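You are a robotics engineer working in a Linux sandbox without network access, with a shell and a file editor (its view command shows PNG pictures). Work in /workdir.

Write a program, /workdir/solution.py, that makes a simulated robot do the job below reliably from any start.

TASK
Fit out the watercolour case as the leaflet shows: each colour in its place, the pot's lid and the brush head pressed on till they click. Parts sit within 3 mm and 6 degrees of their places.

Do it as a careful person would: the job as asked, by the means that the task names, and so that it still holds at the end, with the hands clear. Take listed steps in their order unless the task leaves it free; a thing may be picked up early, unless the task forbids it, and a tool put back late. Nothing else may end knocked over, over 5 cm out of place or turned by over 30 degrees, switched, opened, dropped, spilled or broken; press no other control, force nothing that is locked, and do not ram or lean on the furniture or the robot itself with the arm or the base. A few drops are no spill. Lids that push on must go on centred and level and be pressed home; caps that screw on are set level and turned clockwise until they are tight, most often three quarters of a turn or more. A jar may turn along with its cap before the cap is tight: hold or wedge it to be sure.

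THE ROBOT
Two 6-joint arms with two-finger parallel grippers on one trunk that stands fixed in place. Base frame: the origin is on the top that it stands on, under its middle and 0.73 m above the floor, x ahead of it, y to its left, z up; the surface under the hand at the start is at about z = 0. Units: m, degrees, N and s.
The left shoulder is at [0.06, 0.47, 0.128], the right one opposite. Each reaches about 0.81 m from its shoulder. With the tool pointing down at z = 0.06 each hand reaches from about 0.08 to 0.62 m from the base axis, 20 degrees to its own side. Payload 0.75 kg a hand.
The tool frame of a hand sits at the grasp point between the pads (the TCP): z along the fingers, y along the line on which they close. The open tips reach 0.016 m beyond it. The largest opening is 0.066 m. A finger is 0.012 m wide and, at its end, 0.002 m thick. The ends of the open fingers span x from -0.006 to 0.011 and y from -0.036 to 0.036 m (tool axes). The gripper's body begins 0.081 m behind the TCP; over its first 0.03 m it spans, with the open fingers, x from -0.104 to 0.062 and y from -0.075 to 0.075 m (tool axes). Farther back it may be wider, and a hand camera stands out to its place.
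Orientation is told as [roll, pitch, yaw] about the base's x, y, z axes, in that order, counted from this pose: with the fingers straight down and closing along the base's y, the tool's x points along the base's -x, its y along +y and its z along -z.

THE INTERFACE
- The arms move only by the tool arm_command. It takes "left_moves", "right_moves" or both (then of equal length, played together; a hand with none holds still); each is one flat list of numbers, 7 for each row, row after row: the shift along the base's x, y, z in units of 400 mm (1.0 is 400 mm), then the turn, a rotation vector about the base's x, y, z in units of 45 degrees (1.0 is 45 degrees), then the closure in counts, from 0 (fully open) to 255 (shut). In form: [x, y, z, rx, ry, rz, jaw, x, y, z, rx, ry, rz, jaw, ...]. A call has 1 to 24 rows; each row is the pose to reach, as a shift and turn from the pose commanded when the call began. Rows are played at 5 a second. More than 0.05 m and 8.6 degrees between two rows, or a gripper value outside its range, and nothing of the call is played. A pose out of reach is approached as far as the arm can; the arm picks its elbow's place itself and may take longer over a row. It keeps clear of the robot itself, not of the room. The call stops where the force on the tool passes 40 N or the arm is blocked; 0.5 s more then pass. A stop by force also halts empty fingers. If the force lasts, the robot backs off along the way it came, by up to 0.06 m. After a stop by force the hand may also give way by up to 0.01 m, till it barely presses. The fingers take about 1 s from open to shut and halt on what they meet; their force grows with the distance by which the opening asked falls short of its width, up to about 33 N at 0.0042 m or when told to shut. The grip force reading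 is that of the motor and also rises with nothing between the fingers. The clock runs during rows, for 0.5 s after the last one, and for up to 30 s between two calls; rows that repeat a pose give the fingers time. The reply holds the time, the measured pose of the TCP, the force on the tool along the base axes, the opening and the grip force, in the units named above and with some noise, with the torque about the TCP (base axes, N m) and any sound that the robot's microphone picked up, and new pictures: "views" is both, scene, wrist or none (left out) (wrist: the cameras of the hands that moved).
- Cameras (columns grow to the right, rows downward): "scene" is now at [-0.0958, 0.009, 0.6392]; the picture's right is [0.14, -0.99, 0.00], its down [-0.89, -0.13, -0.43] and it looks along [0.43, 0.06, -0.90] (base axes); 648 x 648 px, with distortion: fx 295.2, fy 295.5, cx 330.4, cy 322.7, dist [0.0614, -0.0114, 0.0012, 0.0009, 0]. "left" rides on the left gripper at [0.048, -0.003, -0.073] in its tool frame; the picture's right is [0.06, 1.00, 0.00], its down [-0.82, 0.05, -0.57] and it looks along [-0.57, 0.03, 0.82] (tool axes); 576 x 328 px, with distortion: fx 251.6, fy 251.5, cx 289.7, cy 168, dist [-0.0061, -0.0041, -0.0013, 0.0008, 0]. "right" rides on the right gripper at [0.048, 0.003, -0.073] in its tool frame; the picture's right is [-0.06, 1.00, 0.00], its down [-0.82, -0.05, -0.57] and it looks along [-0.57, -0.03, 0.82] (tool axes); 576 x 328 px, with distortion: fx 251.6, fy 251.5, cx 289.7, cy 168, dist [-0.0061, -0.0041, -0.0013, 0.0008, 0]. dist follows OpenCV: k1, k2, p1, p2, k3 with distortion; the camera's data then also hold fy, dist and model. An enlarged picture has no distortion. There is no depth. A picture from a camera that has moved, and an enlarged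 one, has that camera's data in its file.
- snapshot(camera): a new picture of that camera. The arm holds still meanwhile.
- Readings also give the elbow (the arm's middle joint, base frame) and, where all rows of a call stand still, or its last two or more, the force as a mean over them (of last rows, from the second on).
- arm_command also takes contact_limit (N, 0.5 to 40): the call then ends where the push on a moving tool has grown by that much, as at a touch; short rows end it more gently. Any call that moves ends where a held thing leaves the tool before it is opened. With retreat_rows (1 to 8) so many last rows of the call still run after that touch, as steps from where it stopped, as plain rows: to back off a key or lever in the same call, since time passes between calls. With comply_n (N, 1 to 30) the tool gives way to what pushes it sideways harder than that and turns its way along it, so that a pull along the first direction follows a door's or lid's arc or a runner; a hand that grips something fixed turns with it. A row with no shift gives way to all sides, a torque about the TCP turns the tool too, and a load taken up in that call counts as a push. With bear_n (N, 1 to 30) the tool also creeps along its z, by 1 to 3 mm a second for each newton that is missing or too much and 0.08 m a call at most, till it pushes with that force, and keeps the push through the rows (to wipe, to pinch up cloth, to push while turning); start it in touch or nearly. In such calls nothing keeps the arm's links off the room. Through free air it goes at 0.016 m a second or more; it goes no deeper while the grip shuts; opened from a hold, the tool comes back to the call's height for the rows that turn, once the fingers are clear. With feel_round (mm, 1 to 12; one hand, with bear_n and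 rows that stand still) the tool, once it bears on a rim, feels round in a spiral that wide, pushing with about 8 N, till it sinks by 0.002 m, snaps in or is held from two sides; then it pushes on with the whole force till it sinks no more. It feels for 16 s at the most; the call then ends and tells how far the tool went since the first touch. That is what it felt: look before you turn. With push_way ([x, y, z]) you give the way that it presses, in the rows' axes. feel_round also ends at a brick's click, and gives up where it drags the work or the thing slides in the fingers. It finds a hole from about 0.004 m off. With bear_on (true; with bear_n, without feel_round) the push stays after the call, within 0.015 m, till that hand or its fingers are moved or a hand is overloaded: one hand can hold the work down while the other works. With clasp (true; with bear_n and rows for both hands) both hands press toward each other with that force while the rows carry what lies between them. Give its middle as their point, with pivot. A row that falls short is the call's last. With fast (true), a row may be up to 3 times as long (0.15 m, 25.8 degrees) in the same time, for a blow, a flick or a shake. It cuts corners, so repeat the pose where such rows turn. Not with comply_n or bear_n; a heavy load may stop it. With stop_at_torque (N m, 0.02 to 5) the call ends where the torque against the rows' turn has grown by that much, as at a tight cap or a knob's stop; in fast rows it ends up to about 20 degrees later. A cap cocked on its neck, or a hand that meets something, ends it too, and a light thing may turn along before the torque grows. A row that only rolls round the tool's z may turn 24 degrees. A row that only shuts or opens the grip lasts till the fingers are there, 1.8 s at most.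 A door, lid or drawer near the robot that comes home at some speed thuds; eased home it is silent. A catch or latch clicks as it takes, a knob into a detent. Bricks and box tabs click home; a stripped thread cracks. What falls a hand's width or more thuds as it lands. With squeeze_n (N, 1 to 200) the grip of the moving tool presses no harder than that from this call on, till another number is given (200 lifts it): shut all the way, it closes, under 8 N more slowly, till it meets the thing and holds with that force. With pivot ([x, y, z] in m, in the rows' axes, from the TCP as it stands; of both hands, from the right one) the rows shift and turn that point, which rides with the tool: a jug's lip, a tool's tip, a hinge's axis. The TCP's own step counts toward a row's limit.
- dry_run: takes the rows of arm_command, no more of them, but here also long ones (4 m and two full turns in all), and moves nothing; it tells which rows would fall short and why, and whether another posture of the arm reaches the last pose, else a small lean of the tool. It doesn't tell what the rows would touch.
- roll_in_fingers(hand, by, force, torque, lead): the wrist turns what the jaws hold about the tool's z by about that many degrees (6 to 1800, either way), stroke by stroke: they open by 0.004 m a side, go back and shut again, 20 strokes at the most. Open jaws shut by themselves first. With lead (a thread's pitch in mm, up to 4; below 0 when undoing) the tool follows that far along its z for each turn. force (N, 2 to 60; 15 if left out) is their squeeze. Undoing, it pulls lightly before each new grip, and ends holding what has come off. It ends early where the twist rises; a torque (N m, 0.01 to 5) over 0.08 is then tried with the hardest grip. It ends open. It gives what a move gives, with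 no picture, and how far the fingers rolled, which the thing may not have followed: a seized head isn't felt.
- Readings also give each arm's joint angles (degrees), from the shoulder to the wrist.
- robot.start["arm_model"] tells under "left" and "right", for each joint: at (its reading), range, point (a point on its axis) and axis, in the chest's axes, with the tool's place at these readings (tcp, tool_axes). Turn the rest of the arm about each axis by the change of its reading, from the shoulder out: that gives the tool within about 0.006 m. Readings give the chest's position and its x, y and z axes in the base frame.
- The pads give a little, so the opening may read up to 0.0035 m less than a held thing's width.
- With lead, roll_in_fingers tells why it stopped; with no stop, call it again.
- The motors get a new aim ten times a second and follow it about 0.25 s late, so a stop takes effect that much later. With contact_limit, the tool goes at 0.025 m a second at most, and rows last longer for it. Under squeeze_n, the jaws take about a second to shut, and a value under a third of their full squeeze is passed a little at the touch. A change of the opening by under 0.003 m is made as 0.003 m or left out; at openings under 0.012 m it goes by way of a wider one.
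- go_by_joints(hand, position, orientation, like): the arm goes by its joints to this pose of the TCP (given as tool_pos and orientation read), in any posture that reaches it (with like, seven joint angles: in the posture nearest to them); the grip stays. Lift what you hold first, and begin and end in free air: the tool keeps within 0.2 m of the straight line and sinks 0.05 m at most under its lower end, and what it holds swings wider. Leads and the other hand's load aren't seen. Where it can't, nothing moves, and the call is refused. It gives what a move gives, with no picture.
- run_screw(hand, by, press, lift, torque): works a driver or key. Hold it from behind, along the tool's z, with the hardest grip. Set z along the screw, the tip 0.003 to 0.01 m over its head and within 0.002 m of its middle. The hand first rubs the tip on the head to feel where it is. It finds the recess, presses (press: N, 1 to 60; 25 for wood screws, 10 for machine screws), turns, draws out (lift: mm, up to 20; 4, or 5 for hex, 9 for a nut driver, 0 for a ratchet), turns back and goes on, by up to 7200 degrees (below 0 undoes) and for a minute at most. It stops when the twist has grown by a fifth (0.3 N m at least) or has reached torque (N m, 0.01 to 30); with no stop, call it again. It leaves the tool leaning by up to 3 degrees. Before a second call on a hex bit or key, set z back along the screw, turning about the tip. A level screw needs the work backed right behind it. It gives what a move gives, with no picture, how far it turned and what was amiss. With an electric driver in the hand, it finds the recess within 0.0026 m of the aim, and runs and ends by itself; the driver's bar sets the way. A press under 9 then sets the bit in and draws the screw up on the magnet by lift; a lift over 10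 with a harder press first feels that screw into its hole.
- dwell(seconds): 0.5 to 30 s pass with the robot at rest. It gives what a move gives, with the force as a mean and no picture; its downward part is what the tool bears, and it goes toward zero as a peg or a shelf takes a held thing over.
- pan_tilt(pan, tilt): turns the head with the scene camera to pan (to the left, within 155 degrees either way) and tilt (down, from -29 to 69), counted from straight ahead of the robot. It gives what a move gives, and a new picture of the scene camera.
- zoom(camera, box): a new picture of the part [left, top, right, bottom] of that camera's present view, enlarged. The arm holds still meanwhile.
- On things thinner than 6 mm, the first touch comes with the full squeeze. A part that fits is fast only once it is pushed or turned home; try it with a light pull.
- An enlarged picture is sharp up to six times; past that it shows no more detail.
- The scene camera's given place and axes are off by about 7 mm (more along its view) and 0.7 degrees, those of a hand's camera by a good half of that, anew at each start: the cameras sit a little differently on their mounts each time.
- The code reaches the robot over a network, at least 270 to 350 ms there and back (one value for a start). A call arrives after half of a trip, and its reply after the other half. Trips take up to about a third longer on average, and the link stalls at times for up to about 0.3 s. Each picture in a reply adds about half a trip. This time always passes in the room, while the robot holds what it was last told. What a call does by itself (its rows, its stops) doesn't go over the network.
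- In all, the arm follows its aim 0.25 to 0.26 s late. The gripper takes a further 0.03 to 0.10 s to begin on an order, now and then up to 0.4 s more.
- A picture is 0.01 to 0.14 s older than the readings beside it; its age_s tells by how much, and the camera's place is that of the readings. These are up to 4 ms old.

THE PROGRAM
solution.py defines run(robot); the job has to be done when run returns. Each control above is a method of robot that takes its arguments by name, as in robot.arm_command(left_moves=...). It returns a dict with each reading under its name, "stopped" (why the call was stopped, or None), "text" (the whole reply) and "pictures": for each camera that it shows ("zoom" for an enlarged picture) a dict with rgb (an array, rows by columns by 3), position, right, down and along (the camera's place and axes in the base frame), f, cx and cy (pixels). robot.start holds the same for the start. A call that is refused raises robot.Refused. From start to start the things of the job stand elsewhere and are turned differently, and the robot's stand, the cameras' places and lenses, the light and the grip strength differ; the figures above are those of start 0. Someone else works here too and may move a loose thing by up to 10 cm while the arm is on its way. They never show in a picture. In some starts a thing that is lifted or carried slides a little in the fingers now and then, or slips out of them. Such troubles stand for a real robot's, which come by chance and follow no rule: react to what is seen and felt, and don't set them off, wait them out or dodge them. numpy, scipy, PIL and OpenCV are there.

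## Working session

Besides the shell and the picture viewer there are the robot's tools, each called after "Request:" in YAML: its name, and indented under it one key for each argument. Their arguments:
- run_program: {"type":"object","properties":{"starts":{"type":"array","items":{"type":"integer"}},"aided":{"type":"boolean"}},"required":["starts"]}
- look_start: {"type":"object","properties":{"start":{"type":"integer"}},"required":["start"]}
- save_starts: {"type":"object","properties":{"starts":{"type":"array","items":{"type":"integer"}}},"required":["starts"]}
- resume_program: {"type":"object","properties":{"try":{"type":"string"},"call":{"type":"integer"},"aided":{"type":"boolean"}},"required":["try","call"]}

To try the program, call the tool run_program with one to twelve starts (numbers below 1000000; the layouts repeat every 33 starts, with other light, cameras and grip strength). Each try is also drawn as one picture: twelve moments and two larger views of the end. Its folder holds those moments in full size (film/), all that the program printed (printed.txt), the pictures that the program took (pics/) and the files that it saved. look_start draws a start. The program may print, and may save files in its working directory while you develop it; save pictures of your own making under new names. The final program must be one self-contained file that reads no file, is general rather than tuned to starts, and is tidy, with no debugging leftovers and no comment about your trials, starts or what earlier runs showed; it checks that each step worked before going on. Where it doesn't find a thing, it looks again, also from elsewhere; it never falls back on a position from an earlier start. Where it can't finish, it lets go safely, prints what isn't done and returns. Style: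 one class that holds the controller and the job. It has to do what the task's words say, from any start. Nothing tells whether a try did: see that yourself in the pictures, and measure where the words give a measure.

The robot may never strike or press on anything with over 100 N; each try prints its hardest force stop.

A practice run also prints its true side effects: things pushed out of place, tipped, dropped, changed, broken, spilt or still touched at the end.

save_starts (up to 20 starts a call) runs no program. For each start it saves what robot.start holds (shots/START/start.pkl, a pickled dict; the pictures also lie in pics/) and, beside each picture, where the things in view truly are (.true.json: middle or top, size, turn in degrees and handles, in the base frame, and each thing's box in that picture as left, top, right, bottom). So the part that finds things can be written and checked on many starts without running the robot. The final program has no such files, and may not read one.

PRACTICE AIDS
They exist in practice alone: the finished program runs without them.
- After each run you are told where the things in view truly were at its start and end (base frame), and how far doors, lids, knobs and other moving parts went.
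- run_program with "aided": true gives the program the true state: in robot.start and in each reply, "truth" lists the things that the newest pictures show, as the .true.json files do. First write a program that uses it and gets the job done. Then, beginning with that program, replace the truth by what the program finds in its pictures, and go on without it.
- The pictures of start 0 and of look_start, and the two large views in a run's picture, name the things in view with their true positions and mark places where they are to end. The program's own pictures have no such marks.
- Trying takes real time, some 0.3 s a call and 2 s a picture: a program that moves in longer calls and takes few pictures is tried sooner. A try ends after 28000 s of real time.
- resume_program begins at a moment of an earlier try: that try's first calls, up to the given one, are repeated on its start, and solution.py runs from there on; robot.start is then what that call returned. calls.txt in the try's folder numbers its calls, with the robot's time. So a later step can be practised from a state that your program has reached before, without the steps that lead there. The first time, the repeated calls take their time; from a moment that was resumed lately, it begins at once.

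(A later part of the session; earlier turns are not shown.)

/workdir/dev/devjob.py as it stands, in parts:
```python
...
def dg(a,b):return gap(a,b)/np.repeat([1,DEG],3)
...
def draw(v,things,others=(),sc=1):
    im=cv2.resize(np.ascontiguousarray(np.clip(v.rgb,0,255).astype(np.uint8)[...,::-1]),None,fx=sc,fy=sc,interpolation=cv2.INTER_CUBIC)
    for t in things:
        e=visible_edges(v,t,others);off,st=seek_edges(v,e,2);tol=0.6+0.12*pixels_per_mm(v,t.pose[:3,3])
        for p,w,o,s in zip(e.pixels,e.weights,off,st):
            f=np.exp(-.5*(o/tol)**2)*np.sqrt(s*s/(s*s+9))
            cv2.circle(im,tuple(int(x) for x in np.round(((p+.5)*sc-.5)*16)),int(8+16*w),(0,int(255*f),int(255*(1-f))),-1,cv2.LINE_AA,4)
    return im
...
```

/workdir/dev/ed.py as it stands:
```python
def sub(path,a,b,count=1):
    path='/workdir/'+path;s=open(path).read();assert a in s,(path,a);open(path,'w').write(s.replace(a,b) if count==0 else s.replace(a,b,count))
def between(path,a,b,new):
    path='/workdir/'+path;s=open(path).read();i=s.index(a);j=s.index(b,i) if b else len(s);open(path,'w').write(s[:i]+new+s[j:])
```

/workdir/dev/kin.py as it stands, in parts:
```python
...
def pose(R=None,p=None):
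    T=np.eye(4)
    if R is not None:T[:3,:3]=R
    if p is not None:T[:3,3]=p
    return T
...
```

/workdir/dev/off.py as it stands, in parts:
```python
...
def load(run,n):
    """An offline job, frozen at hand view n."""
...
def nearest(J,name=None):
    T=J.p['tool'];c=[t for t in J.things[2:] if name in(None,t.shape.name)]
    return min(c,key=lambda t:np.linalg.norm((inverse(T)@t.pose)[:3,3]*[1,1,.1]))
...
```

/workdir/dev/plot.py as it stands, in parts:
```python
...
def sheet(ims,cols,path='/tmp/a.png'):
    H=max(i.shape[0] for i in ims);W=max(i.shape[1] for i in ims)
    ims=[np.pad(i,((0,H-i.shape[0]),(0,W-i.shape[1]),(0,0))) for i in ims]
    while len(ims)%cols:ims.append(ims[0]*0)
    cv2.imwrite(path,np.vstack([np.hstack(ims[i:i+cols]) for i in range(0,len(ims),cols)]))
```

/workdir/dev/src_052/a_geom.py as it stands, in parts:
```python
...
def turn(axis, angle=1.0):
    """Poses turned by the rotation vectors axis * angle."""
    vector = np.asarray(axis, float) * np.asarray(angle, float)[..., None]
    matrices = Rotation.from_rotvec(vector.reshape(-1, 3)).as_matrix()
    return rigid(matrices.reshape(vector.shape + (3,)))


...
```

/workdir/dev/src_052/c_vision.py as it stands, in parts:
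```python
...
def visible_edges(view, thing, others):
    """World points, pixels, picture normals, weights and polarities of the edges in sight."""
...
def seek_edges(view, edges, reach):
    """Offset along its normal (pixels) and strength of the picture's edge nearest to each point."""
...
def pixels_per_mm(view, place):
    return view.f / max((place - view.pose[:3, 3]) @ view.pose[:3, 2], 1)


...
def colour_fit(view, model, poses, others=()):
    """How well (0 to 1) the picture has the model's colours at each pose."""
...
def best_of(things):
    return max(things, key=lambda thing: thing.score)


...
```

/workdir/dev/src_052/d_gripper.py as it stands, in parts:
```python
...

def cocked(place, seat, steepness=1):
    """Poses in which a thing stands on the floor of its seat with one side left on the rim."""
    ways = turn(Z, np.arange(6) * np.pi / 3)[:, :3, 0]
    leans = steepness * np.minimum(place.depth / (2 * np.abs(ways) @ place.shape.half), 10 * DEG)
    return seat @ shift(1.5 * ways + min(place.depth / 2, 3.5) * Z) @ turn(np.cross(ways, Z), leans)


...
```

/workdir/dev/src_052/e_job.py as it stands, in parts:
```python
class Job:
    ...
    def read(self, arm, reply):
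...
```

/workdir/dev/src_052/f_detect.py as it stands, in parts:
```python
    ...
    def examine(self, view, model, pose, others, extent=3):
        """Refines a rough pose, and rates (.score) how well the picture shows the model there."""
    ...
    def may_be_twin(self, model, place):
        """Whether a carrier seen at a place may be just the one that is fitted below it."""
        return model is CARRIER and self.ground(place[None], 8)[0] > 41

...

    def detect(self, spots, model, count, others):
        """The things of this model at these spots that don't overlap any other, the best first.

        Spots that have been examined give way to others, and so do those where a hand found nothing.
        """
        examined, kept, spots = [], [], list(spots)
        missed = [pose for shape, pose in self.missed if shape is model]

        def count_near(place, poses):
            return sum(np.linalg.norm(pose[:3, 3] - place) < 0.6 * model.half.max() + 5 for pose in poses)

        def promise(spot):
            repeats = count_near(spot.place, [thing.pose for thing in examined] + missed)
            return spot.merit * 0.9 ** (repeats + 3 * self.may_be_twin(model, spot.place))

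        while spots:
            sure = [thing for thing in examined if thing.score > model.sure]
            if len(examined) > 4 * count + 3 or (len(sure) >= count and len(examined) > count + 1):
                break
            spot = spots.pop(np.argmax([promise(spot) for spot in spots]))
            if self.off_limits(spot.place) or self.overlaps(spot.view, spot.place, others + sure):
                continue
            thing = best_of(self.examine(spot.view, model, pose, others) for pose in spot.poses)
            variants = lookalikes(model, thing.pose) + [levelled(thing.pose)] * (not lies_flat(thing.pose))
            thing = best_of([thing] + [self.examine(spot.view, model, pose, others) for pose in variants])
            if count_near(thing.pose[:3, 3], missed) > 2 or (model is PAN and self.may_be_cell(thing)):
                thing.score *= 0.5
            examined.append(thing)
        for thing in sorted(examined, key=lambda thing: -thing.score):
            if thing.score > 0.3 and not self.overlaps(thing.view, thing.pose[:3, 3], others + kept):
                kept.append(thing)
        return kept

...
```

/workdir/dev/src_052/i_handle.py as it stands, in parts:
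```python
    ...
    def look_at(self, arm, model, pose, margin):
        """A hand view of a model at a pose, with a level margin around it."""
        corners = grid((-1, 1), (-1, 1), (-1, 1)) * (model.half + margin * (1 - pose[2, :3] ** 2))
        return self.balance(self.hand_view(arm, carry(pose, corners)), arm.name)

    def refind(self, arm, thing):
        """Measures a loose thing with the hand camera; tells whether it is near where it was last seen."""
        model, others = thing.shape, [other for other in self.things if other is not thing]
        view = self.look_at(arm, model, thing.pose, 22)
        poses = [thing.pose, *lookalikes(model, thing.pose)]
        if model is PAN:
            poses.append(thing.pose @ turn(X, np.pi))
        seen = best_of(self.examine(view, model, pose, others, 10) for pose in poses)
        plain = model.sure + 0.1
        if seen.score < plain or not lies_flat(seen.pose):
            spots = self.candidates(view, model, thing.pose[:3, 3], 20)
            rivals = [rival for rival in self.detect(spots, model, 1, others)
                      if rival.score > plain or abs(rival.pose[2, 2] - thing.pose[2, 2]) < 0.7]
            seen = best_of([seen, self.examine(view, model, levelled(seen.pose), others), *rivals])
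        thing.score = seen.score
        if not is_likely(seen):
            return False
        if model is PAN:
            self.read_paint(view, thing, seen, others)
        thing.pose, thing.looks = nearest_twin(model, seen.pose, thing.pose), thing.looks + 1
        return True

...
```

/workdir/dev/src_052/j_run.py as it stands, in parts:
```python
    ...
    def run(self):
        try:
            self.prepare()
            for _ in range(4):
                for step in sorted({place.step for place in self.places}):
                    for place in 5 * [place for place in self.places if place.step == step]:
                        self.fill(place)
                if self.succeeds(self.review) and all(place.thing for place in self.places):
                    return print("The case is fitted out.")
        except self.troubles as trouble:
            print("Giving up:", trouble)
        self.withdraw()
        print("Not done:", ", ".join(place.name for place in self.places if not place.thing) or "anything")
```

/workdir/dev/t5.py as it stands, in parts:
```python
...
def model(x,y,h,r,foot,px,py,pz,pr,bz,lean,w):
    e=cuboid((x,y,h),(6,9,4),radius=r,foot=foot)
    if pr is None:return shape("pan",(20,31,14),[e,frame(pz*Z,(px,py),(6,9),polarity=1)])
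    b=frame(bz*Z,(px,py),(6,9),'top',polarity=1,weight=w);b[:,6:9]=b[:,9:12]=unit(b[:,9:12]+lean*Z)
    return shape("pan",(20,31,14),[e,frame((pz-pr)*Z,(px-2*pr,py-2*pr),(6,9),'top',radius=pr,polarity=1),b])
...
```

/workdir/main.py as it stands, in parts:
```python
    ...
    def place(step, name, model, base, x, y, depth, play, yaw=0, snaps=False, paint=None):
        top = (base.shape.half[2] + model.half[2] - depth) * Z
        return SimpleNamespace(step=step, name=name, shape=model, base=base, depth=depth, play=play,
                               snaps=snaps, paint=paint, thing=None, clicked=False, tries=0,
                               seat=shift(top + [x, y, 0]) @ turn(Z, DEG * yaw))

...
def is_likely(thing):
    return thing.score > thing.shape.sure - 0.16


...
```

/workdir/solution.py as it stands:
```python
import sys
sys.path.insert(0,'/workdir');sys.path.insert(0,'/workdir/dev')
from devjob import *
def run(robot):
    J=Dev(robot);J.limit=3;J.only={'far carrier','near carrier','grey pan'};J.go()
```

Request:
run_program:
  starts: [30,63,96,129]
  aided: true

```text
start 30: the program ran to its end; ended at 827 s after 375 calls; force stops 0; side effects: none; picture: runs/053_start30/film.png
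truly, at the start (base frame, m): pan carrier middle [0.533, -0.101, 0.016], turned 176.0 degrees; pan carrier middle [0.405, -0.083, 0.018], turned -90.0 degrees; yellow paint pan middle [0.215, 0.432, 0.019], turned 99.0 degrees; orange paint pan middle [0.518, 0.525, 0.019], turned -95.0 degrees; red paint pan middle [0.305, 0.455, 0.019], turned 149.0 degrees; pink paint pan middle [0.18, 0.577, 0.01], turned -62.0 degrees; purple paint pan middle [0.291, 0.348, 0.019], turned 30.0 degrees; blue paint pan middle [0.262, 0.519, 0.019], turned 44.0 degrees; teal paint pan middle [0.218, 0.341, 0.019], turned 65.0 degrees; green paint pan middle [0.177, 0.129, 0.01], turned -5.0 degrees; beige paint pan middle [0.366, 0.622, 0.007], turned 175.0 degrees; brown paint pan middle [0.281, 0.639, 0.007], turned 42.0 degrees; grey paint pan middle [0.541, 0.203, 0.01], turned -179.0 degrees; black paint pan middle [0.347, 0.355, 0.019], turned 93.0 degrees; mixing dish middle [0.176, 0.013, 0.015], turned 166.0 degrees; blotting block middle [0.235, -0.077, 0.023], turned -179.0 degrees
truly, at the end (base frame, m): pan carrier middle [0.358, 0.221, 0.039], turned -90.0 degrees; pan carrier middle [0.417, 0.221, 0.039], turned -90.0 degrees; yellow paint pan middle [0.215, 0.432, 0.019], turned 99.0 degrees; orange paint pan middle [0.518, 0.525, 0.019], turned -95.0 degrees; red paint pan middle [0.305, 0.455, 0.019], turned 149.0 degrees; pink paint pan middle [0.18, 0.577, 0.01], turned -62.0 degrees; purple paint pan middle [0.291, 0.348, 0.019], turned 30.0 degrees; blue paint pan middle [0.262, 0.519, 0.019], turned 44.0 degrees; teal paint pan middle [0.218, 0.341, 0.019], turned 65.0 degrees; green paint pan middle [0.177, 0.129, 0.01], turned -5.0 degrees; beige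 paint pan middle [0.366, 0.622, 0.007], turned 175.0 degrees; brown paint pan middle [0.281, 0.639, 0.007], turned 42.0 degrees; grey paint pan middle [0.359, 0.181, 0.047], turned -91.0 degrees; black paint pan middle [0.347, 0.355, 0.019], turned 93.0 degrees; mixing dish middle [0.175, 0.013, 0.015], turned 167.0 degrees; blotting block middle [0.235, -0.077, 0.023], turned -179.0 degrees

start 63: the program ran to its end; ended at 668 s after 311 calls; force stops 0; side effects: none; picture: runs/053_start63/film.png
truly, at the start (base frame, m): pan carrier middle [0.533, -0.101, 0.016], turned 176.0 degrees; pan carrier middle [0.405, -0.083, 0.018], turned -90.0 degrees; yellow paint pan middle [0.215, 0.432, 0.019], turned 99.0 degrees; orange paint pan middle [0.518, 0.525, 0.019], turned -95.0 degrees; red paint pan middle [0.305, 0.455, 0.019], turned 149.0 degrees; pink paint pan middle [0.18, 0.577, 0.01], turned -62.0 degrees; purple paint pan middle [0.291, 0.348, 0.019], turned 30.0 degrees; blue paint pan middle [0.262, 0.519, 0.019], turned 44.0 degrees; teal paint pan middle [0.218, 0.341, 0.019], turned 65.0 degrees; green paint pan middle [0.177, 0.129, 0.01], turned -5.0 degrees; beige paint pan middle [0.366, 0.622, 0.007], turned 175.0 degrees; brown paint pan middle [0.281, 0.639, 0.007], turned 42.0 degrees; grey paint pan middle [0.541, 0.203, 0.01], turned -179.0 degrees; black paint pan middle [0.347, 0.355, 0.019], turned 93.0 degrees; mixing dish middle [0.176, 0.013, 0.015], turned 166.0 degrees; blotting block middle [0.235, -0.077, 0.023], turned -179.0 degrees
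truly, at the end (base frame, m): pan carrier middle [0.357, 0.221, 0.039], turned -90.0 degrees; pan carrier middle [0.418, 0.22, 0.039], turned -90.0 degrees; yellow paint pan middle [0.215, 0.432, 0.019], turned 99.0 degrees; orange paint pan middle [0.518, 0.525, 0.019], turned -95.0 degrees; red paint pan middle [0.305, 0.455, 0.019], turned 149.0 degrees; pink paint pan middle [0.18, 0.577, 0.01], turned -62.0 degrees; purple paint pan middle [0.291, 0.348, 0.019], turned 30.0 degrees; blue paint pan middle [0.262, 0.519, 0.019], turned 44.0 degrees; teal paint pan middle [0.218, 0.341, 0.019], turned 65.0 degrees; green paint pan middle [0.177, 0.129, 0.01], turned -5.0 degrees; beige paint pan middle [0.366, 0.622, 0.007], turned 175.0 degrees; brown paint pan middle [0.281, 0.639, 0.007], turned 42.0 degrees; grey paint pan middle [0.357, 0.182, 0.047], turned 90.0 degrees; black paint pan middle [0.347, 0.355, 0.019], turned 93.0 degrees; mixing dish middle [0.175, 0.013, 0.015], turned 167.0 degrees; blotting block middle [0.235, -0.077, 0.023], turned -179.0 degrees

start 96: the program ran to its end; ended at 487 s after 235 calls; force stops 0; side effects: none; picture: runs/053_start96/film.png
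truly, at the start (base frame, m): pan carrier middle [0.533, -0.101, 0.016], turned 176.0 degrees; pan carrier middle [0.405, -0.083, 0.018], turned -90.0 degrees; yellow paint pan middle [0.215, 0.432, 0.019], turned 99.0 degrees; orange paint pan middle [0.518, 0.525, 0.019], turned -95.0 degrees; red paint pan middle [0.305, 0.455, 0.019], turned 149.0 degrees; pink paint pan middle [0.18, 0.577, 0.01], turned -62.0 degrees; purple paint pan middle [0.291, 0.348, 0.019], turned 30.0 degrees; blue paint pan middle [0.262, 0.519, 0.019], turned 44.0 degrees; teal paint pan middle [0.218, 0.341, 0.019], turned 65.0 degrees; green paint pan middle [0.177, 0.129, 0.01], turned -5.0 degrees; beige paint pan middle [0.366, 0.622, 0.007], turned 175.0 degrees; brown paint pan middle [0.281, 0.639, 0.007], turned 42.0 degrees; grey paint pan middle [0.541, 0.203, 0.01], turned -179.0 degrees; black paint pan middle [0.347, 0.355, 0.019], turned 93.0 degrees; mixing dish middle [0.176, 0.013, 0.015], turned 166.0 degrees; blotting block middle [0.235, -0.077, 0.023], turned -179.0 degrees
truly, at the end (base frame, m): pan carrier middle [0.358, 0.22, 0.039], turned -90.0 degrees; pan carrier middle [0.418, 0.22, 0.039], turned -90.0 degrees; yellow paint pan middle [0.215, 0.432, 0.019], turned 99.0 degrees; orange paint pan middle [0.518, 0.525, 0.019], turned -95.0 degrees; red paint pan middle [0.305, 0.455, 0.019], turned 149.0 degrees; pink paint pan middle [0.18, 0.577, 0.01], turned -62.0 degrees; purple paint pan middle [0.291, 0.348, 0.019], turned 30.0 degrees; blue paint pan middle [0.262, 0.519, 0.019], turned 44.0 degrees; teal paint pan middle [0.218, 0.341, 0.019], turned 65.0 degrees; green paint pan middle [0.177, 0.129, 0.01], turned -5.0 degrees; beige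 paint pan middle [0.366, 0.622, 0.007], turned 175.0 degrees; brown paint pan middle [0.281, 0.639, 0.007], turned 42.0 degrees; grey paint pan middle [0.359, 0.181, 0.047], turned 90.0 degrees; black paint pan middle [0.347, 0.355, 0.019], turned 93.0 degrees; mixing dish middle [0.175, 0.013, 0.015], turned 167.0 degrees; blotting block middle [0.235, -0.077, 0.023], turned -179.0 degrees

start 129: the program ran to its end; ended at 540 s after 246 calls; force stops 0; side effects: none; picture: runs/053_start129/film.png
truly, at the start (base frame, m): pan carrier middle [0.533, -0.101, 0.016], turned 176.0 degrees; pan carrier middle [0.405, -0.083, 0.018], turned -90.0 degrees; yellow paint pan middle [0.215, 0.432, 0.019], turned 99.0 degrees; orange paint pan middle [0.518, 0.525, 0.019], turned -95.0 degrees; red paint pan middle [0.305, 0.455, 0.019], turned 149.0 degrees; pink paint pan middle [0.18, 0.577, 0.01], turned -62.0 degrees; purple paint pan middle [0.291, 0.348, 0.019], turned 30.0 degrees; blue paint pan middle [0.262, 0.519, 0.019], turned 44.0 degrees; teal paint pan middle [0.218, 0.341, 0.019], turned 65.0 degrees; green paint pan middle [0.177, 0.129, 0.01], turned -5.0 degrees; beige paint pan middle [0.366, 0.622, 0.007], turned 175.0 degrees; brown paint pan middle [0.281, 0.639, 0.007], turned 42.0 degrees; grey paint pan middle [0.541, 0.203, 0.01], turned -179.0 degrees; black paint pan middle [0.347, 0.355, 0.019], turned 93.0 degrees; mixing dish middle [0.176, 0.013, 0.015], turned 166.0 degrees; blotting block middle [0.235, -0.077, 0.023], turned -179.0 degrees
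truly, at the end (base frame, m): pan carrier middle [0.358, 0.22, 0.039], turned -90.0 degrees; pan carrier middle [0.418, 0.22, 0.039], turned -90.0 degrees; yellow paint pan middle [0.215, 0.432, 0.019], turned 99.0 degrees; orange paint pan middle [0.518, 0.525, 0.019], turned -95.0 degrees; red paint pan middle [0.305, 0.455, 0.019], turned 149.0 degrees; pink paint pan middle [0.18, 0.577, 0.01], turned -62.0 degrees; purple paint pan middle [0.291, 0.348, 0.019], turned 30.0 degrees; blue paint pan middle [0.262, 0.519, 0.019], turned 44.0 degrees; teal paint pan middle [0.218, 0.341, 0.019], turned 65.0 degrees; green paint pan middle [0.177, 0.129, 0.01], turned -5.0 degrees; beige paint pan middle [0.366, 0.622, 0.007], turned 175.0 degrees; brown paint pan middle [0.281, 0.639, 0.007], turned 42.0 degrees; grey paint pan middle [0.358, 0.18, 0.047], turned -90.0 degrees; black paint pan middle [0.347, 0.355, 0.019], turned 93.0 degrees; mixing dish middle [0.175, 0.013, 0.015], turned 167.0 degrees; blotting block middle [0.235, -0.077, 0.023], turned -179.0 degrees
```

```bash
cd /workdir; for r in runs/053*; do echo == $r; grep -E "TROUBLE|SHORT|STOPPED|EXC|END|CHECK|refind|survey|inspect|plan|took" $r/log.txt | cut -c1-230; done
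```

```text
== runs/053_start129
17 162s inspect [178.11 576.02  10.15] [('pan', 0.61, array([179.35, 575.66,  10.57]), np.float64(0.01))]
19 176s inspect [541.75 203.35  10.17] []
19 176s inspect [542.3  202.67  10.09] []
19 176s inspect [720.23 420.74   7.01] []
20 182s inspect [328.06 322.16  45.43] []
21 199s inspect [532.58 -74.39  22.55] []
22 218s inspect [549.88 238.65   7.08] [('pan', 0.49, array([542.29, 203.12,  10.47]), np.float64(-0.01))]
22 218s survey [('stand', 0.64), ('pan', 0.62), ('pan', 0.61), ('pan', 0.49)] missing []
22 218s == plan far carrier left final 7.44 lean [23. 23.] [407. -86.  19.] [419. 219.  39.]
23 231s refind 0.80 [ 0.9  2.  -0.9  0.5  0.   0.5]
23 245s took 37.50 38.00
29 264s CHECK far carrier True 0.74 [0.5 0.2 0.7 0.2 0.1 0. ]
29 264s == plan near carrier right stage 10.88 lean [16. 23.] [ 538. -104.   16.] [308.  -6.  18.]
30 281s refind 0.75 [-1.3  1.1  1.2  0.8  0.8  0.1]
30 296s took 37.50 38.00
31 312s == plan near carrier left final 2.16 lean [0. 0.] [308.  -5.  18.] [359. 219.  39.]
32 328s refind 0.78 [ 0.9  0.2  0.4 -0.   0.2  0. ]
32 343s took 37.50 38.00
38 373s CHECK near carrier True 0.75 [-0.   0.   0.5 -0.  -0.  -0. ]
38 373s == plan grey pan left stage 43.93 lean [23. 23.] [542. 203.  10.] [464. 386.  22.]
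39 384s refind 0.47 [-0.4  0.5 -0.1 -0.2 -0.5 -0.2] yellow [1.71 0.  ]
39 384s == plan grey pan left stage 43.11 lean [9. 8.] [542. 204.  10.] [402. 403.  22.]
40 397s refind 0.47 [ 0.4 -0.5  0.9 -0.  -0.5  0. ] yellow [0.  1.5]
40 407s took 30.00 31.00
41 424s == plan grey pan left stage 15.14 lean [53. 38.] [402. 403.  22.] [421. 365.  19.]
42 436s refind 0.69 [-0.2 -1.   1.3 -1.4 -0.1  0.5] grey [0.   3.24]
42 446s took 30.00 31.00
43 465s == plan grey pan left final 2.88 lean [0. 0.] [422. 364.  19.] [359. 180.  47.]
44 469s refind 0.92 [-0.8 -0.4  1.2  1.  -0.3 -0.1] grey [0.   3.24]
44 484s took 30.00 31.00
50 519s CHECK grey pan True 0.79 [ 0.5 -0.   0.  -0.  -0.1  0.2] grey white 0.75
54 534s CHECK far carrier True 0.69 [ 0.2  0.4  0.5 -0.3  0.2  0.3]
54 540s EXC 'done'
54 540s END real 396 cpu 74 []
== runs/053_start30
18 170s inspect [180.89 575.96   9.95] [('pan', 0.58, array([176.8 , 575.15,  10.33]), np.float64(-0.0))]
18 170s inspect [176.38 578.78  10.07] [('pan', 0.58, array([176.8 , 575.15,  10.33]), np.float64(-0.0))]
19 187s inspect [ 351.51 -238.35   17.91] []
19 187s inspect [758.21 436.13   7.03] []
19 187s inspect [712.9  410.71   7.  ] []
21 210s inspect [542.1  202.79  10.75] [('pan', 0.53, array([541.33, 205.06,   9.98]), np.float64(0.02))]
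21 210s inspect [533.16 266.22  13.83] [('pan', 0.53, array([541.33, 205.06,   9.98]), np.float64(0.02))]
21 210s survey [('stand', 0.62), ('dish', 0.64), ('pan', 0.61), ('pan', 0.6), ('pan', 0.58), ('pan', 0.53)] missing []
21 210s == plan far carrier left final 7.35 lean [23. 23.] [404. -83.  20.] [417. 221.  39.]
22 223s refind 0.84 [ 1.5 -0.4 -0.2  0.7  0.2  0.4]
22 240s took 37.60 38.00
28 270s CHECK far carrier False 0.75 [ 0.7 -2.6  2.9 -1.   0.1 -0.2]
28 270s == plan far carrier left final 1.80 lean [1. 0.] [418. 219.  42.] [417. 221.  39.]
29 280s refind 0.86 [ 0.5  1.9  0.9 -0.2  0.   0.2]
31 280s CHECK far carrier False 0.81 [ 0.4 -2.   2.4 -1.6 -0.  -0. ]
31 293s took 37.60 38.00
37 320s CHECK far carrier True 0.76 [-0.4  0.4  0.3 -0.1 -0.2  0. ]
37 320s == plan near carrier right stage 10.97 lean [16. 23.] [ 535. -102.   16.] [306.  -3.  18.]
38 338s refind 0.75 [-2.8  1.2 -0.1  0.2  0.7  0.2]
38 352s took 37.60 38.00
39 368s == plan near carrier left final 2.14 lean [0. 0.] [307.  -4.  18.] [357. 221.  39.]
40 385s refind 0.76 [28.5  2.5  0.7  0.   0.2 -0.2]
40 385s == plan near carrier left final 2.31 lean [0. 0.] [336.  -1.  19.] [357. 221.  39.]
41 389s refind 0.84 [-25.7  -2.1  -0.2  -0.1   0.4  -0. ]
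41 389s == plan near carrier left final 2.66 lean [0. 0.] [310.  -3.  18.] [357. 221.  39.]
42 393s refind 0.82 [-0.1  0.2  0.1  0.2  0.1 -0. ]
42 408s took 37.60 38.00
48 446s CHECK near carrier True 0.76 [-0.4  0.4  0.3 -0.1 -0.1 -0.2]
48 446s == plan grey pan left stage 43.94 lean [21. 23.] [541. 205.  10.] [462. 388.  22.]
49 457s refind 0.49 [-2.7  0.7  1.5 -0.1 -1.8  0.6] yellow [3.05 0.  ]
49 457s == plan grey pan left stage 42.70 lean [8. 8.] [539. 206.  12.] [419. 367.  22.]
50 471s refind 0.36 [0. 0. 0. 0. 0. 0.] yellow [0.   3.05]
50 471s TROUBLE the pan is not where it was
51 536s inspect [344.6  356.15  18.88] [('pan', 0.87, array([346.86, 354.96,  18.95]), np.float64(1.0))]
52 544s inspect [175.57 128.27   9.99] []
53 554s inspect [176.8  575.15  10.33] [('pan', 0.52, array([180.38, 576.91,  10.56]), np.float64(0.01))]
54 563s inspect [538.58 205.79  11.51] []
56 575s inspect [181.02 131.61  13.73] [('pan', 0.55, array([178.46, 130.85,  10.5 ]), np.float64(-0.01))]
56 575s inspect [175.57 128.27   9.99] [('pan', 0.55, array([178.46, 130.85,  10.5 ]), np.float64(-0.01))]
56 575s inspect [-17.36  26.09   7.  ] []
58 587s inspect [541.84 202.88  10.68] [('pan', 0.58, array([541.7 , 204.92,   9.97]), np.float64(-0.01))]
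58 587s inspect [534.16 262.    13.06] [('pan', 0.58, array([541.7 , 204.92,   9.97]), np.float64(-0.01))]
58 587s survey [('stand', 0.61), ('dish', 0.65), ('pan', 0.62), ('pan', 0.52), ('pan', 0.55), ('pan', 0.58)] missing []
58 587s == plan grey pan left stage 47.23 lean [7. 8.] [542. 205.  10.] [429. 385.  22.]
59 597s refind 0.40 [0. 0. 0. 0. 0. 0.] yellow [0. 0.]
59 597s TROUBLE the pan is not where it was
60 660s inspect [180.38 576.91  10.56] [('pan', 0.55, array([180.41, 576.74,  10.74]), np.float64(-0.01))]
62 675s inspect [541.23 204.75  10.08] [('pan', 0.56, array([541.54, 205.13,   9.96]), np.float64(-0.02))]
62 675s inspect [541.7  204.92   9.97] [('pan', 0.56, array([541.54, 205.13,   9.96]), np.float64(-0.02))]
62 675s survey [('stand', 0.61), ('pan', 0.64), ('pan', 0.6), ('pan', 0.55), ('pan', 0.56)] missing []
62 675s == plan grey pan left stage 50.77 lean [21. 23.] [542. 205.  10.] [479. 386.  22.]
63 688s refind 0.49 [-3.1  0.5  1.6 -0.  -1.8  0.5] yellow [0.   2.63]
63 703s took 29.90 31.00
64 719s == plan grey pan left stage 15.71 lean [52. 38.] [481. 385.  22.] [448. 388.  19.]
65 736s refind 0.62 [ 3.4 -4.4  1.3 -1.4  1.5 -2.9] grey [1.04 2.19]
65 749s took 30.10 31.00
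66 768s == plan grey pan left final 3.31 lean [6. 8.] [451. 385.  19.] [357. 182.  47.]
67 773s refind 0.87 [ 0.6 -2.2  2.1  1.8  1.  -0.9] grey [1.04 3.35]
67 784s took 29.90 31.00
73 819s CHECK grey pan True 0.72 [ 0.2  0.3 -0.2  0.2 -0.  -0.6] grey white 0.53
75 825s EXC 'done'
75 825s END real 623 cpu 170 []
== runs/053_start63
17 166s inspect [190.18 130.74   9.95] [('pan', 0.63, array([191.01, 130.28,   9.56]), np.float64(0.01))]
18 174s inspect [191.68 581.06  10.06] [('pan', 0.56, array([192.16, 579.64,  10.33]), np.float64(-0.01))]
19 182s inspect [540.35 205.4   14.84] []
20 188s inspect [222.77 183.34  18.99] []
20 188s inspect [732.59 424.66   7.02] []
21 194s inspect [357.28 337.94  19.05] []
21 194s inspect [773.6  436.72   7.05] []
21 194s inspect [665.15 404.02  15.49] []
23 206s inspect [554.55 206.89  10.31] []
23 206s inspect [563.41 208.78   6.98] []
23 206s survey [('handle', 0.58), ('pan', 0.63), ('pan', 0.56)] missing ['pan']
23 206s == plan far carrier left final 7.30 lean [23. 23.] [419. -82.  20.] [432. 223.  39.]
24 219s refind 0.85 [ 1.   1.6 -1.6  0.5  0.   0.3]
24 229s took 37.40 38.00
32 280s CHECK far carrier True 0.79 [ 0.5 -0.2  0.4  0.  -0.1  0. ]
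32 280s == plan near carrier right stage 10.77 lean [16. 23.] [ 550. -100.   16.] [318.  -7.  18.]
33 297s refind 0.74 [-0.6  0.8  0.7  1.1  0.5 -0.1]
33 311s took 37.40 38.00
34 327s == plan near carrier left final 2.21 lean [0. 0.] [317.  -6.  18.] [372. 223.  39.]
35 344s refind 0.80 [-0.6  0.9  0.1  0.1 -0.1 -0.1]
35 355s took 37.40 38.00
41 389s CHECK near carrier True 0.75 [-0.  -0.6  0.2 -0.2  0.  -0.2]
42 402s inspect [139.25 619.76  14.96] []
43 415s inspect [254.25 620.1   14.97] []
44 421s inspect [369.25 620.44  14.97] []
45 426s inspect [484.25 620.77  14.98] []
46 432s inspect [599.25 621.11  14.98] []
47 439s inspect [139.6  499.76  14.97] []
48 444s inspect [254.6  500.1   14.97] []
49 450s inspect [369.6  500.44  14.98] []
50 455s inspect [484.6  500.78  14.99] []
51 461s inspect [599.6  501.11  14.99] []
52 469s inspect [139.95 379.77  14.98] []
53 475s inspect [254.95 380.1   14.98] []
55 487s inspect [363.11 338.65  29.06] []
56 493s inspect [374.9  315.22  51.78] []
56 493s inspect [369.95 380.44  14.99] []
57 498s inspect [484.95 380.78  14.99] []
58 504s inspect [599.95 381.11  15.  ] []
59 512s inspect [140.31 259.77  14.98] []
61 522s inspect [262.03 309.44  47.23] []
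61 522s inspect [255.3  260.1   14.99] []
62 528s inspect [370.3  260.44  14.99] []
63 534s inspect [485.3  260.78  15.  ] [('pan', 0.58, array([554.59, 206.76,   9.93]), np.float64(0.01))]
63 534s == plan grey pan left stage 42.79 lean [8. 8.] [555. 207.  10.] [476. 390.  22.]
64 544s refind 0.53 [-0.2 -0.2  1.2 -0.  -1.1 -1.8] yellow [0. 0.]
64 559s took 29.70 31.00
65 575s == plan grey pan left stage 14.94 lean [52. 38.] [479. 390.  22.] [466. 391.  19.]
66 587s refind 0.71 [-1.9 -0.3  1.4  0.6  0.4 -0.2] grey [0.08 0.92]
66 598s took 29.70 31.00
67 618s == plan grey pan left final 2.21 lean [1. 0.] [464. 389.  19.] [372. 184.  47.]
68 626s refind 0.95 [-1.   1.   0.9 -0.4 -0.1 -0. ] grey [0.08 2.76]
68 636s took 29.70 31.00
74 660s CHECK grey pan True 0.87 [-0.4  0.3 -0.1 -0.3  0.1  0. ] grey white 0.84
76 666s EXC 'done'
76 666s END real 488 cpu 100 []
== runs/053_start96
17 169s inspect [545.3  201.14  10.07] [('pan', 0.64, array([545.61, 201.4 ,   9.88]), np.float64(0.0))]
17 169s survey [('stand', 0.6), ('pan', 0.63), ('pan', 0.61), ('pan', 0.61), ('pan', 0.64)] missing []
17 169s == plan far carrier left final 7.39 lean [23. 23.] [409. -87.  19.] [422. 218.  39.]
18 180s refind 0.81 [-0.3  0.8 -0.4  0.4  0.   0.2]
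18 204s took 37.60 38.00
24 250s CHECK far carrier True 0.74 [ 0.1  0.2  0.6 -0.2 -0.3 -0. ]
24 250s == plan near carrier right stage 10.90 lean [16. 23.] [ 540. -105.   16.] [311.  -7.  18.]
25 267s refind 0.74 [-0.4 -0.   0.7  0.4  0.8 -0. ]
25 280s took 37.60 38.00
26 297s == plan near carrier left final 2.11 lean [0. 0.] [311.  -5.  18.] [362. 218.  39.]
27 314s refind 0.80 [ 1.5 -1.   0.7  0.  -0.1 -0.1]
27 329s took 37.60 38.00
33 356s CHECK near carrier True 0.73 [ 0.2 -0.4  0.2 -0.1 -0.  -0. ]
33 356s == plan grey pan left stage 43.13 lean [8. 8.] [546. 201.  10.] [472. 381.  22.]
34 367s refind 0.55 [-0.8 -1.2  1.4 -0.1 -1.3 -0.2] yellow [0. 0.]
34 380s took 30.00 31.00
35 395s == plan grey pan left stage 15.12 lean [53. 38.] [472. 380.  22.] [456. 386.  19.]
36 407s refind 0.66 [ 0.2 -3.   0.7 -1.4  0.3  0.4] black [0.  1.8]
36 417s took 30.00 31.00
37 438s == plan grey pan left final 2.20 lean [1. 0.] [457. 385.  19.] [362. 179.  47.]
38 447s refind 0.93 [-0.   1.9  0.6 -0.2 -0.   0.4] grey [0.34 3.52]
38 461s took 30.00 31.00
44 479s CHECK grey pan True 0.67 [ 0.2  1.   0.2  1.4  1.5 -0.4] grey white 0.96
46 485s EXC 'done'
46 485s END real 359 cpu 63 []
```

```bash
cd /workdir/dev; cat > t37.py <<'P'
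from off import *
ims=[]
for run,n in (('053_start30',49),('053_start30',50),('053_start30',59),('053_start30',63),('053_start129',39),('053_start129',40),('053_start63',64),('053_start96',34)):
    J=load(run,n);t=nearest(J,'pan');t.looks=0;t.paints=np.zeros((2,12));b=t.pose
    others=[o for o in J.things if o is not t];v=J.look_at()
    s=best_of(J.examine(v,PAN,p,others,10) for p in (b,b@turn(X,np.pi)))
    c=colour_fit(v,PAN,s.pose[None],others)[0]
    e=visible_edges(v,s,others);off,st=seek_edges(v,e,2)
    print(run,n,'score %.2f match %.2f colour %.2f share %.2f'%(s.score,s.match,c,s.share),'white',v.white.round(),'px/mm %.1f'%pixels_per_mm(v,b[:3,3]),'strength',np.percentile(st,[10,25,50,75,90]).round(1),dg(s.pose,b).round(1))
    ims.append(draw(v,[s],others))
sheet(ims,3)
P
python3 t37.py
```

```text
053_start30 49 score 0.41 match 0.49 colour 0.84 share 1.00 white [110. 115. 113.] px/mm 4.9 strength [ 0.   2.2  6.4 16.6 23.2] [  -3.1    0.8    1.8   -4.3    0.3 -179.4]
053_start30 50 score 0.36 match 0.42 colour 0.86 share 1.00 white [107. 112. 109.] px/mm 4.6 strength [ 1.   2.4  7.1 13.9 20.2] [   3.1   -1.6   -0.8    2.6   -0.5 -180. ]
053_start30 59 score 0.36 match 0.44 colour 0.83 share 1.00 white [109. 114. 111.] px/mm 4.6 strength [0.  0.7 2.6 7.2 8.5] [  -5.1   -0.8    0.5   -1.4    0.2 -179.2]
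053_start30 63 score 0.46 match 0.56 colour 0.83 share 1.00 white [112. 117. 115.] px/mm 4.9 strength [ 2.   3.7  8.4 17.1 24.3] [-3.5  0.5  1.8  0.1  0.3  0.3]
053_start129 39 score 0.47 match 0.55 colour 0.86 share 1.00 white [120. 116. 114.] px/mm 4.9 strength [ 1.3  2.3  6.1  7.7 11.3] [ -0.4   0.5  -0.1  -2.9  -0.1 179.8]
053_start129 40 score 0.47 match 0.53 colour 0.87 share 1.00 white [137. 132. 130.] px/mm 4.7 strength [ 0.2  1.2  3.9 11.7 15.6] [   0.4   -0.5    0.9    4.4   -0.3 -179.9]
053_start63 64 score 0.53 match 0.60 colour 0.87 share 1.00 white [120. 116. 109.] px/mm 4.6 strength [ 1.3  2.2  6.5 15.2 17.5] [ -0.2  -0.2   1.2  -3.    0.4 178.1]
053_start96 34 score 0.55 match 0.62 colour 0.87 share 1.00 white [135. 132. 126.] px/mm 4.8 strength [ 1.7  2.3  6.4 11.2 14.7] [ -0.8  -1.2   1.4  -2.1   0.1 179.8]
```

View /tmp/a.png

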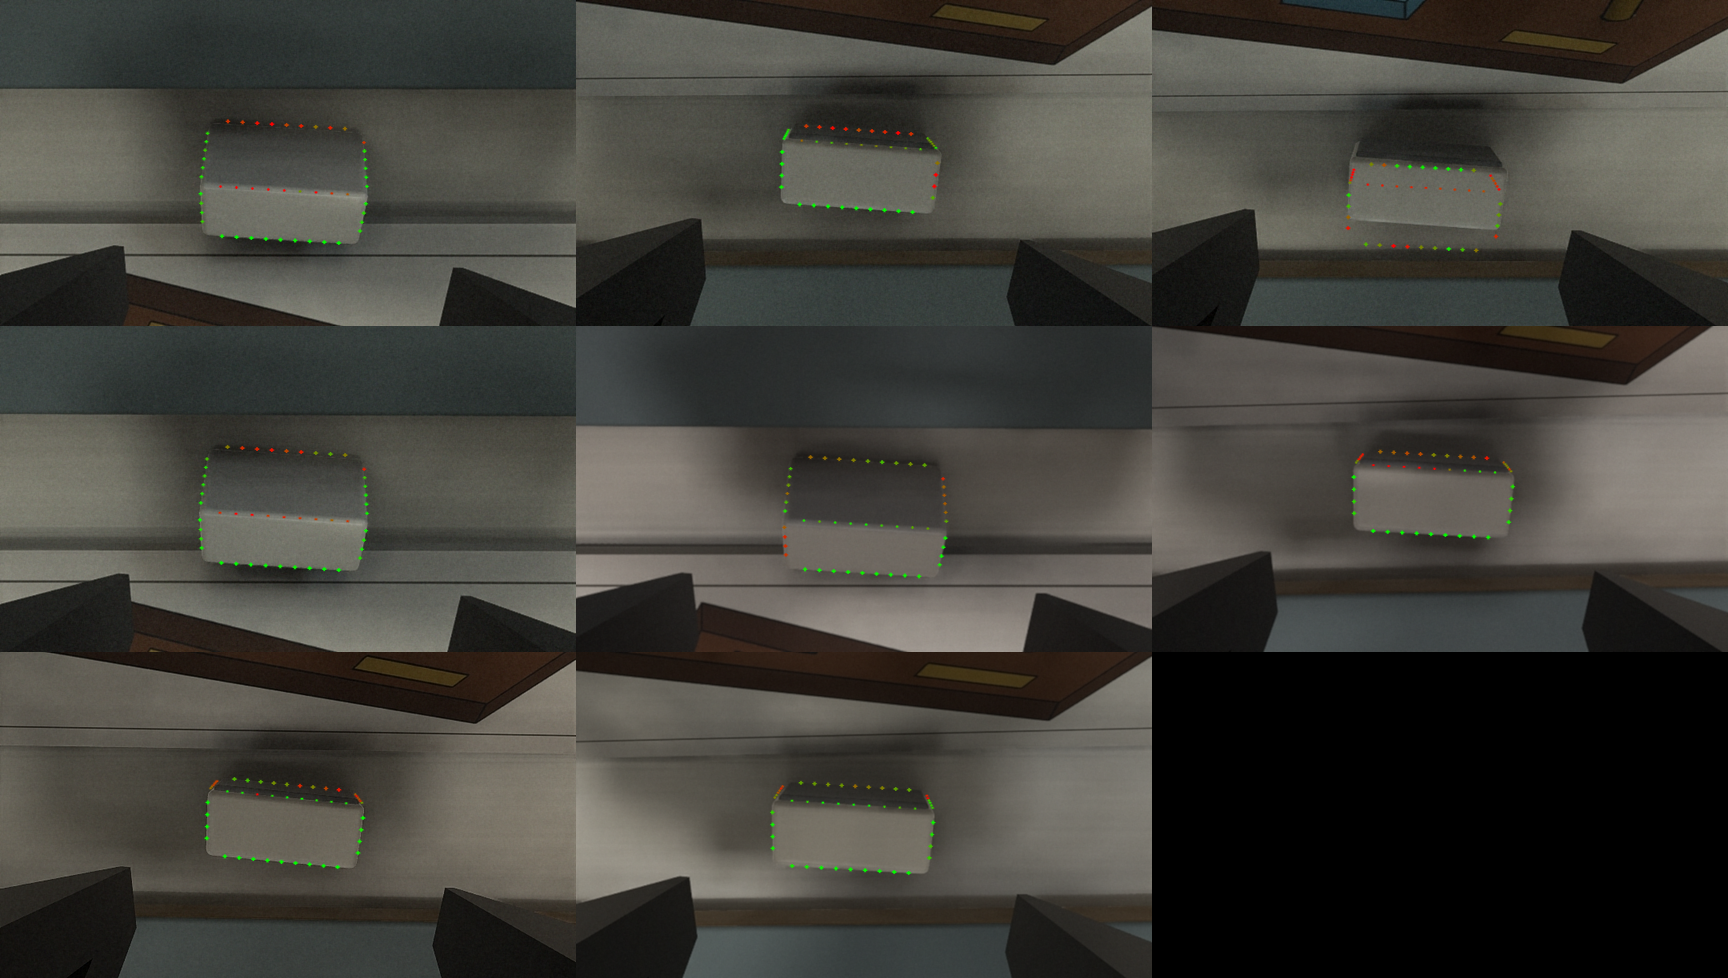

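```bash
cd /workdir; python3 - <<'P'
import glob,re,numpy as np,collections
fails=[];oks=collections.defaultdict(list)
for f in sorted(glob.glob('runs/0[3-5]*/log.txt')):
    L=open(f).read().split('\n');tag='';pl=''
    for i,l in enumerate(L):
        if '== plan' in l:pl=l
        m=re.match(r'(\d+) \S+ refind (-?[\d.]+)',l)
        if m:
            s=float(m[2]);nxt=L[i+1]
            if 'not where it was' in nxt:
                P=re.findall(r'\[([^\]]*)\]',pl)
                fails.append((s,f.split('/')[1],m[1],nxt.split('the ')[1].split()[0],P[1] if len(P)>1 else ''))
            elif ' pan ' in pl:oks['pan'].append(s)
print(np.percentile(oks['pan'],[0,1,2,5,10,50]),len(oks['pan']))
print(len(fails))
for x in sorted(fails)[::-1][:45]:print(x)
P
```

```text
[0.44   0.47   0.4916 0.56   0.6    0.86  ] 609
62
(0.43, '051_start88', '72', 'pan', '553.  31.  12.')
(0.42, '034_start42', '98', 'pan', '424. 183.  49.')
(0.42, '030_start0', '122', 'pan', '490. 413.  22.')
(0.41, '051_start86', '114', 'pan', '536. 144.  11.')
(0.41, '033_start1', '243', 'pot', '418. -20.  49.')
(0.4, '053_start30', '59', 'pan', '542. 205.  10.')
(0.4, '050_start56', '132', 'dish', ' 174. -140.   15.')
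(0.4, '039_start13', '162', 'pot', '176.  -3.  29.')
(0.4, '033_start1', '143', 'pot', '416. -20.  50.')
(0.39, '039_start19', '142', 'pot', ' 172. -356.   24.')
(0.39, '034_start42', '115', 'pan', '362. 180.  50.')
(0.38, '051_start86', '91', 'pan', '537. 144.  11.')
(0.38, '039_start19', '183', 'pot', ' 171. -353.   25.')
(0.37, '051_start90', '116', 'pan', '184. 296.  15.')
(0.37, '039_start19', '179', 'pot', ' 172. -356.   24.')
(0.36, '053_start30', '50', 'pan', '539. 206.  12.')
(0.36, '050_start54', '83', 'pan', '177. 397.  11.')
(0.36, '039_start19', '140', 'pot', ' 172. -356.   24.')
(0.35, '043_start99', '117', 'pan', '456. 507.  14.')
(0.35, '043_start85', '68', 'pan', '302. 431.  19.')
(0.35, '039_start19', '141', 'pot', ' 172. -356.   24.')
(0.35, '039_start13', '160', 'pot', '178.  -3.  30.')
(0.33, '030_start10', '181', 'lid', '  86. -111.    6.')
(0.33, '030_start10', '147', 'lid', '  86. -111.    6.')
(0.32, '039_start19', '138', 'pot', ' 172. -356.   24.')
(0.32, '039_start16', '69', 'pan', '177. 276.  16.')
(0.32, '030_start9', '21', 'carrier', ' 403. -139.   19.')
(0.32, '030_start10', '150', 'lid', '  86. -111.    6.')
(0.32, '030_start10', '149', 'lid', '  86. -111.    6.')
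(0.32, '030_start10', '148', 'lid', '  86. -111.    6.')
(0.29, '041_start80', '25', 'handle', ' 393. -149.   53.')
(0.27, '051_start90', '80', 'pan', '182. 295.  14.')
(0.25, '041_start82', '54', 'handle', ' 310. -214.   17.')
(0.24, '041_start82', '45', 'handle', ' 310. -213.   17.')
(0.24, '036_start35', '55', 'pan', '531. 471.  17.')
(0.23, '039_start19', '24', 'carrier', ' 555. -268.   16.')
(0.22, '040_start45', '101', 'handle', ' 342. -220.   17.')
(0.22, '033_start1', '140', 'pot', '417. -20.  50.')
(0.21, '043_start102', '40', 'pan', '343. 358.  19.')
(0.21, '033_start5', '101', 'pan', '152. 291.   7.')
(0.2, '033_start1', '146', 'pot', '417. -20.  51.')
(0.2, '030_start5', '140', 'pan', '411. 108.  48.')
(0.2, '030_start0', '140', 'pan', '369.  84.  51.')
(0.19, '040_start45', '81', 'handle', ' 343. -218.   17.')
(0.19, '030_start10', '123', 'dish', ' 569. -160.    9.')
```

```bash
cd /workdir/dev; cat > t38.py <<'P'
from off import *
for run,n in (('053_start30',49),('053_start30',50),('053_start30',59),('053_start30',63),('053_start129',39),('053_start129',40),('053_start63',64),('053_start96',34),('051_start88',72),('051_start86',114),('051_start86',91),('051_start90',116),('051_start90',80),('050_start54',83)):
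    J=load(run,n);t=nearest(J,'pan');b=t.pose
    others=[o for o in J.things if o is not t];v=J.look_at();out=[]
    for ext in (10,3):
        s=best_of(J.examine(v,PAN,p,others,ext) for p in (b,b@turn(X,np.pi)))
        out.append('%.2f %s'%(s.score,dg(s.pose,b)[:3].round(1)))
    print(run,n,b[2,:3].round(2),*out,v.white.round())
P
python3 t38.py
```

```text
053_start30 49 [-1.    0.    0.02] 0.41 [-3.1  0.8  1.8] 0.41 [-3.   0.8  1.7] [110. 115. 113.]
053_start30 50 [-1.    0.    0.01] 0.36 [ 3.1 -1.6 -0.8] 0.36 [ 3.  -2.3 -1.3] [107. 112. 109.]
053_start30 59 [-1.    0.   -0.01] 0.36 [-5.1 -0.8  0.5] 0.40 [-0.3 -1.   0.6] [109. 114. 111.]
053_start30 63 [-1.   -0.   -0.02] 0.46 [-3.5  0.5  1.8] 0.45 [-3.3  0.5  1.6] [112. 117. 115.]
053_start129 39 [-1.   -0.   -0.01] 0.47 [-0.4  0.5 -0.1] 0.47 [-0.4  0.5 -0.1] [120. 116. 114.]
053_start129 40 [-1.    0.    0.02] 0.47 [ 0.4 -0.5  0.9] 0.47 [ 0.4 -0.5  0.9] [137. 132. 130.]
053_start63 64 [-1.   -0.    0.01] 0.53 [-0.2 -0.2  1.2] 0.53 [-0.2 -0.2  1.2] [120. 116. 109.]
053_start96 34 [-1. -0.  0.] 0.55 [-0.8 -1.2  1.4] 0.55 [-0.8 -1.2  1.4] [135. 132. 126.]
051_start88 72 [-0.96  0.01 -0.27] 0.31 [-4.8 -1.1 -1.2] 0.30 [-4.4 -1.1 -1.4] [123. 119. 113.]
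051_start86 114 [-1.    0.   -0.02] 0.41 [-1.6 -0.4 -1.5] 0.42 [ 2.1 -0.7  0.3] [117. 118. 114.]
051_start86 91 [-1.    0.   -0.02] 0.38 [ 1.5 -1.   0.5] 0.38 [ 1.5 -1.   0.5] [104. 104. 101.]
051_start90 116 [-0.37 -0.11 -0.92] 0.37 [ 2.6  2.  -1.6] 0.29 [ 4.5  2.9 -0.2] [171. 167. 159.]
051_start90 80 [-0.28  0.16 -0.95] 0.24 [10.   0.4  2.3] 0.38 [ 2.7 -0.5  2.1] [173. 169. 161.]
050_start54 83 [-1.   -0.01 -0.  ] 0.33 [-0.1 -0.5 -0.5] 0.33 [-0.1 -0.5 -0.5] [116. 117. 114.]
```

```bash
cd /workdir; PYTHONPATH=dev python3 - <<'P'
from ed import *
sub('src/f_detect.py','''    def detect(self, spots, model, count, others):''','''    def misses(self, model, place):
        """How often a hand has come to a place for a thing of this model in vain."""
        return count_near(model, place, [pose for shape, pose in self.missed if shape is model])

    def detect(self, spots, model, count, others):''')
between('src/f_detect.py','''        missed = [pose for shape, pose in self.missed if shape is model]

        def count_near''','''        while spots:''','''
        def promise(spot):
            repeats = count_near(model, spot.place, [thing.pose for thing in examined])
            repeats += self.misses(model, spot.place) + 3 * self.may_be_twin(model, spot.place)
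            return spot.merit * 0.9 ** repeats

''')
sub('src/f_detect.py','if count_near(thing.pose[:3, 3], missed) > 2 or','if self.misses(model, thing.pose[:3, 3]) > 2 or')
sub('src/d_gripper.py','''def cocked(place''','''def count_near(model, place, poses):
    """How many of these poses put a model at about this place."""
    return sum(np.linalg.norm(pose[:3, 3] - place) < 0.6 * model.half.max() + 5 for pose in poses)


def cocked(place''')
sub('src/i_handle.py','''        """Measures a loose thing with the hand camera; tells whether it is near where it was last seen."""
''','''        """Measures a loose thing with the hand camera; tells whether it is near where it was last seen.

        A thing in shade shows faintly, so less is asked of one that was found anew after a miss.
        """
''')
sub('src/i_handle.py','''        thing.score = seen.score
        if not is_likely(seen):
''','''        thing.score = seen.score + 0.06 * self.misses(model, seen.pose[:3, 3])
        if not is_likely(thing):
''')
sub('src/j_run.py','for place in 5 * [place','for place in 8 * [place')
P
./build.sh; diff dev/sol_052.py main.py; awk 'length>110' main.py | wc -l; grep -n "is_likely\|\.score" main.py | wc -l
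```

```text
771a772,776
> def count_near(model, place, poses):
>     """How many of these poses put a model at about this place."""
>     return sum(np.linalg.norm(pose[:3, 3] - place) < 0.6 * model.half.max() + 5 for pose in poses)
> 
> 
1192a1198,1201
>     def misses(self, model, place):
>         """How often a hand has come to a place for a thing of this model in vain."""
>         return count_near(model, place, [pose for shape, pose in self.missed if shape is model])
> 
1199,1202d1207
<         missed = [pose for shape, pose in self.missed if shape is model]
< 
<         def count_near(place, poses):
<             return sum(np.linalg.norm(pose[:3, 3] - place) < 0.6 * model.half.max() + 5 for pose in poses)
1205,1206c1210,1212
<             repeats = count_near(spot.place, [thing.pose for thing in examined] + missed)
<             return spot.merit * 0.9 ** (repeats + 3 * self.may_be_twin(model, spot.place))
---
>             repeats = count_near(model, spot.place, [thing.pose for thing in examined])
>             repeats += self.misses(model, spot.place) + 3 * self.may_be_twin(model, spot.place)
>             return spot.merit * 0.9 ** repeats
1218c1224
<             if count_near(thing.pose[:3, 3], missed) > 2 or (model is PAN and self.may_be_cell(thing)):
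---
>             if self.misses(model, thing.pose[:3, 3]) > 2 or (model is PAN and self.may_be_cell(thing)):
1532c1538,1541
<         """Measures a loose thing with the hand camera; tells whether it is near where it was last seen."""
---
>         """Measures a loose thing with the hand camera; tells whether it is near where it was last seen.
> 
>         A thing in shade shows faintly, so less is asked of one that was found anew after a miss.
>         """
1545,1546c1554,1555
<         thing.score = seen.score
<         if not is_likely(seen):
---
>         thing.score = seen.score + 0.06 * self.misses(model, seen.pose[:3, 3])
>         if not is_likely(thing):
1974c1983
<                     for place in 5 * [place for place in self.places if place.step == step]:
---
>                     for place in 8 * [place for place in self.places if place.step == step]:
0
18
```

```bash
cd /workdir; cp main.py solution.py; cp main.py dev/sol_054.py; rm -rf dev/src_054; cp -r src dev/src_054; python3 -c "import solution; print('ok')"
```

```text
ok
```

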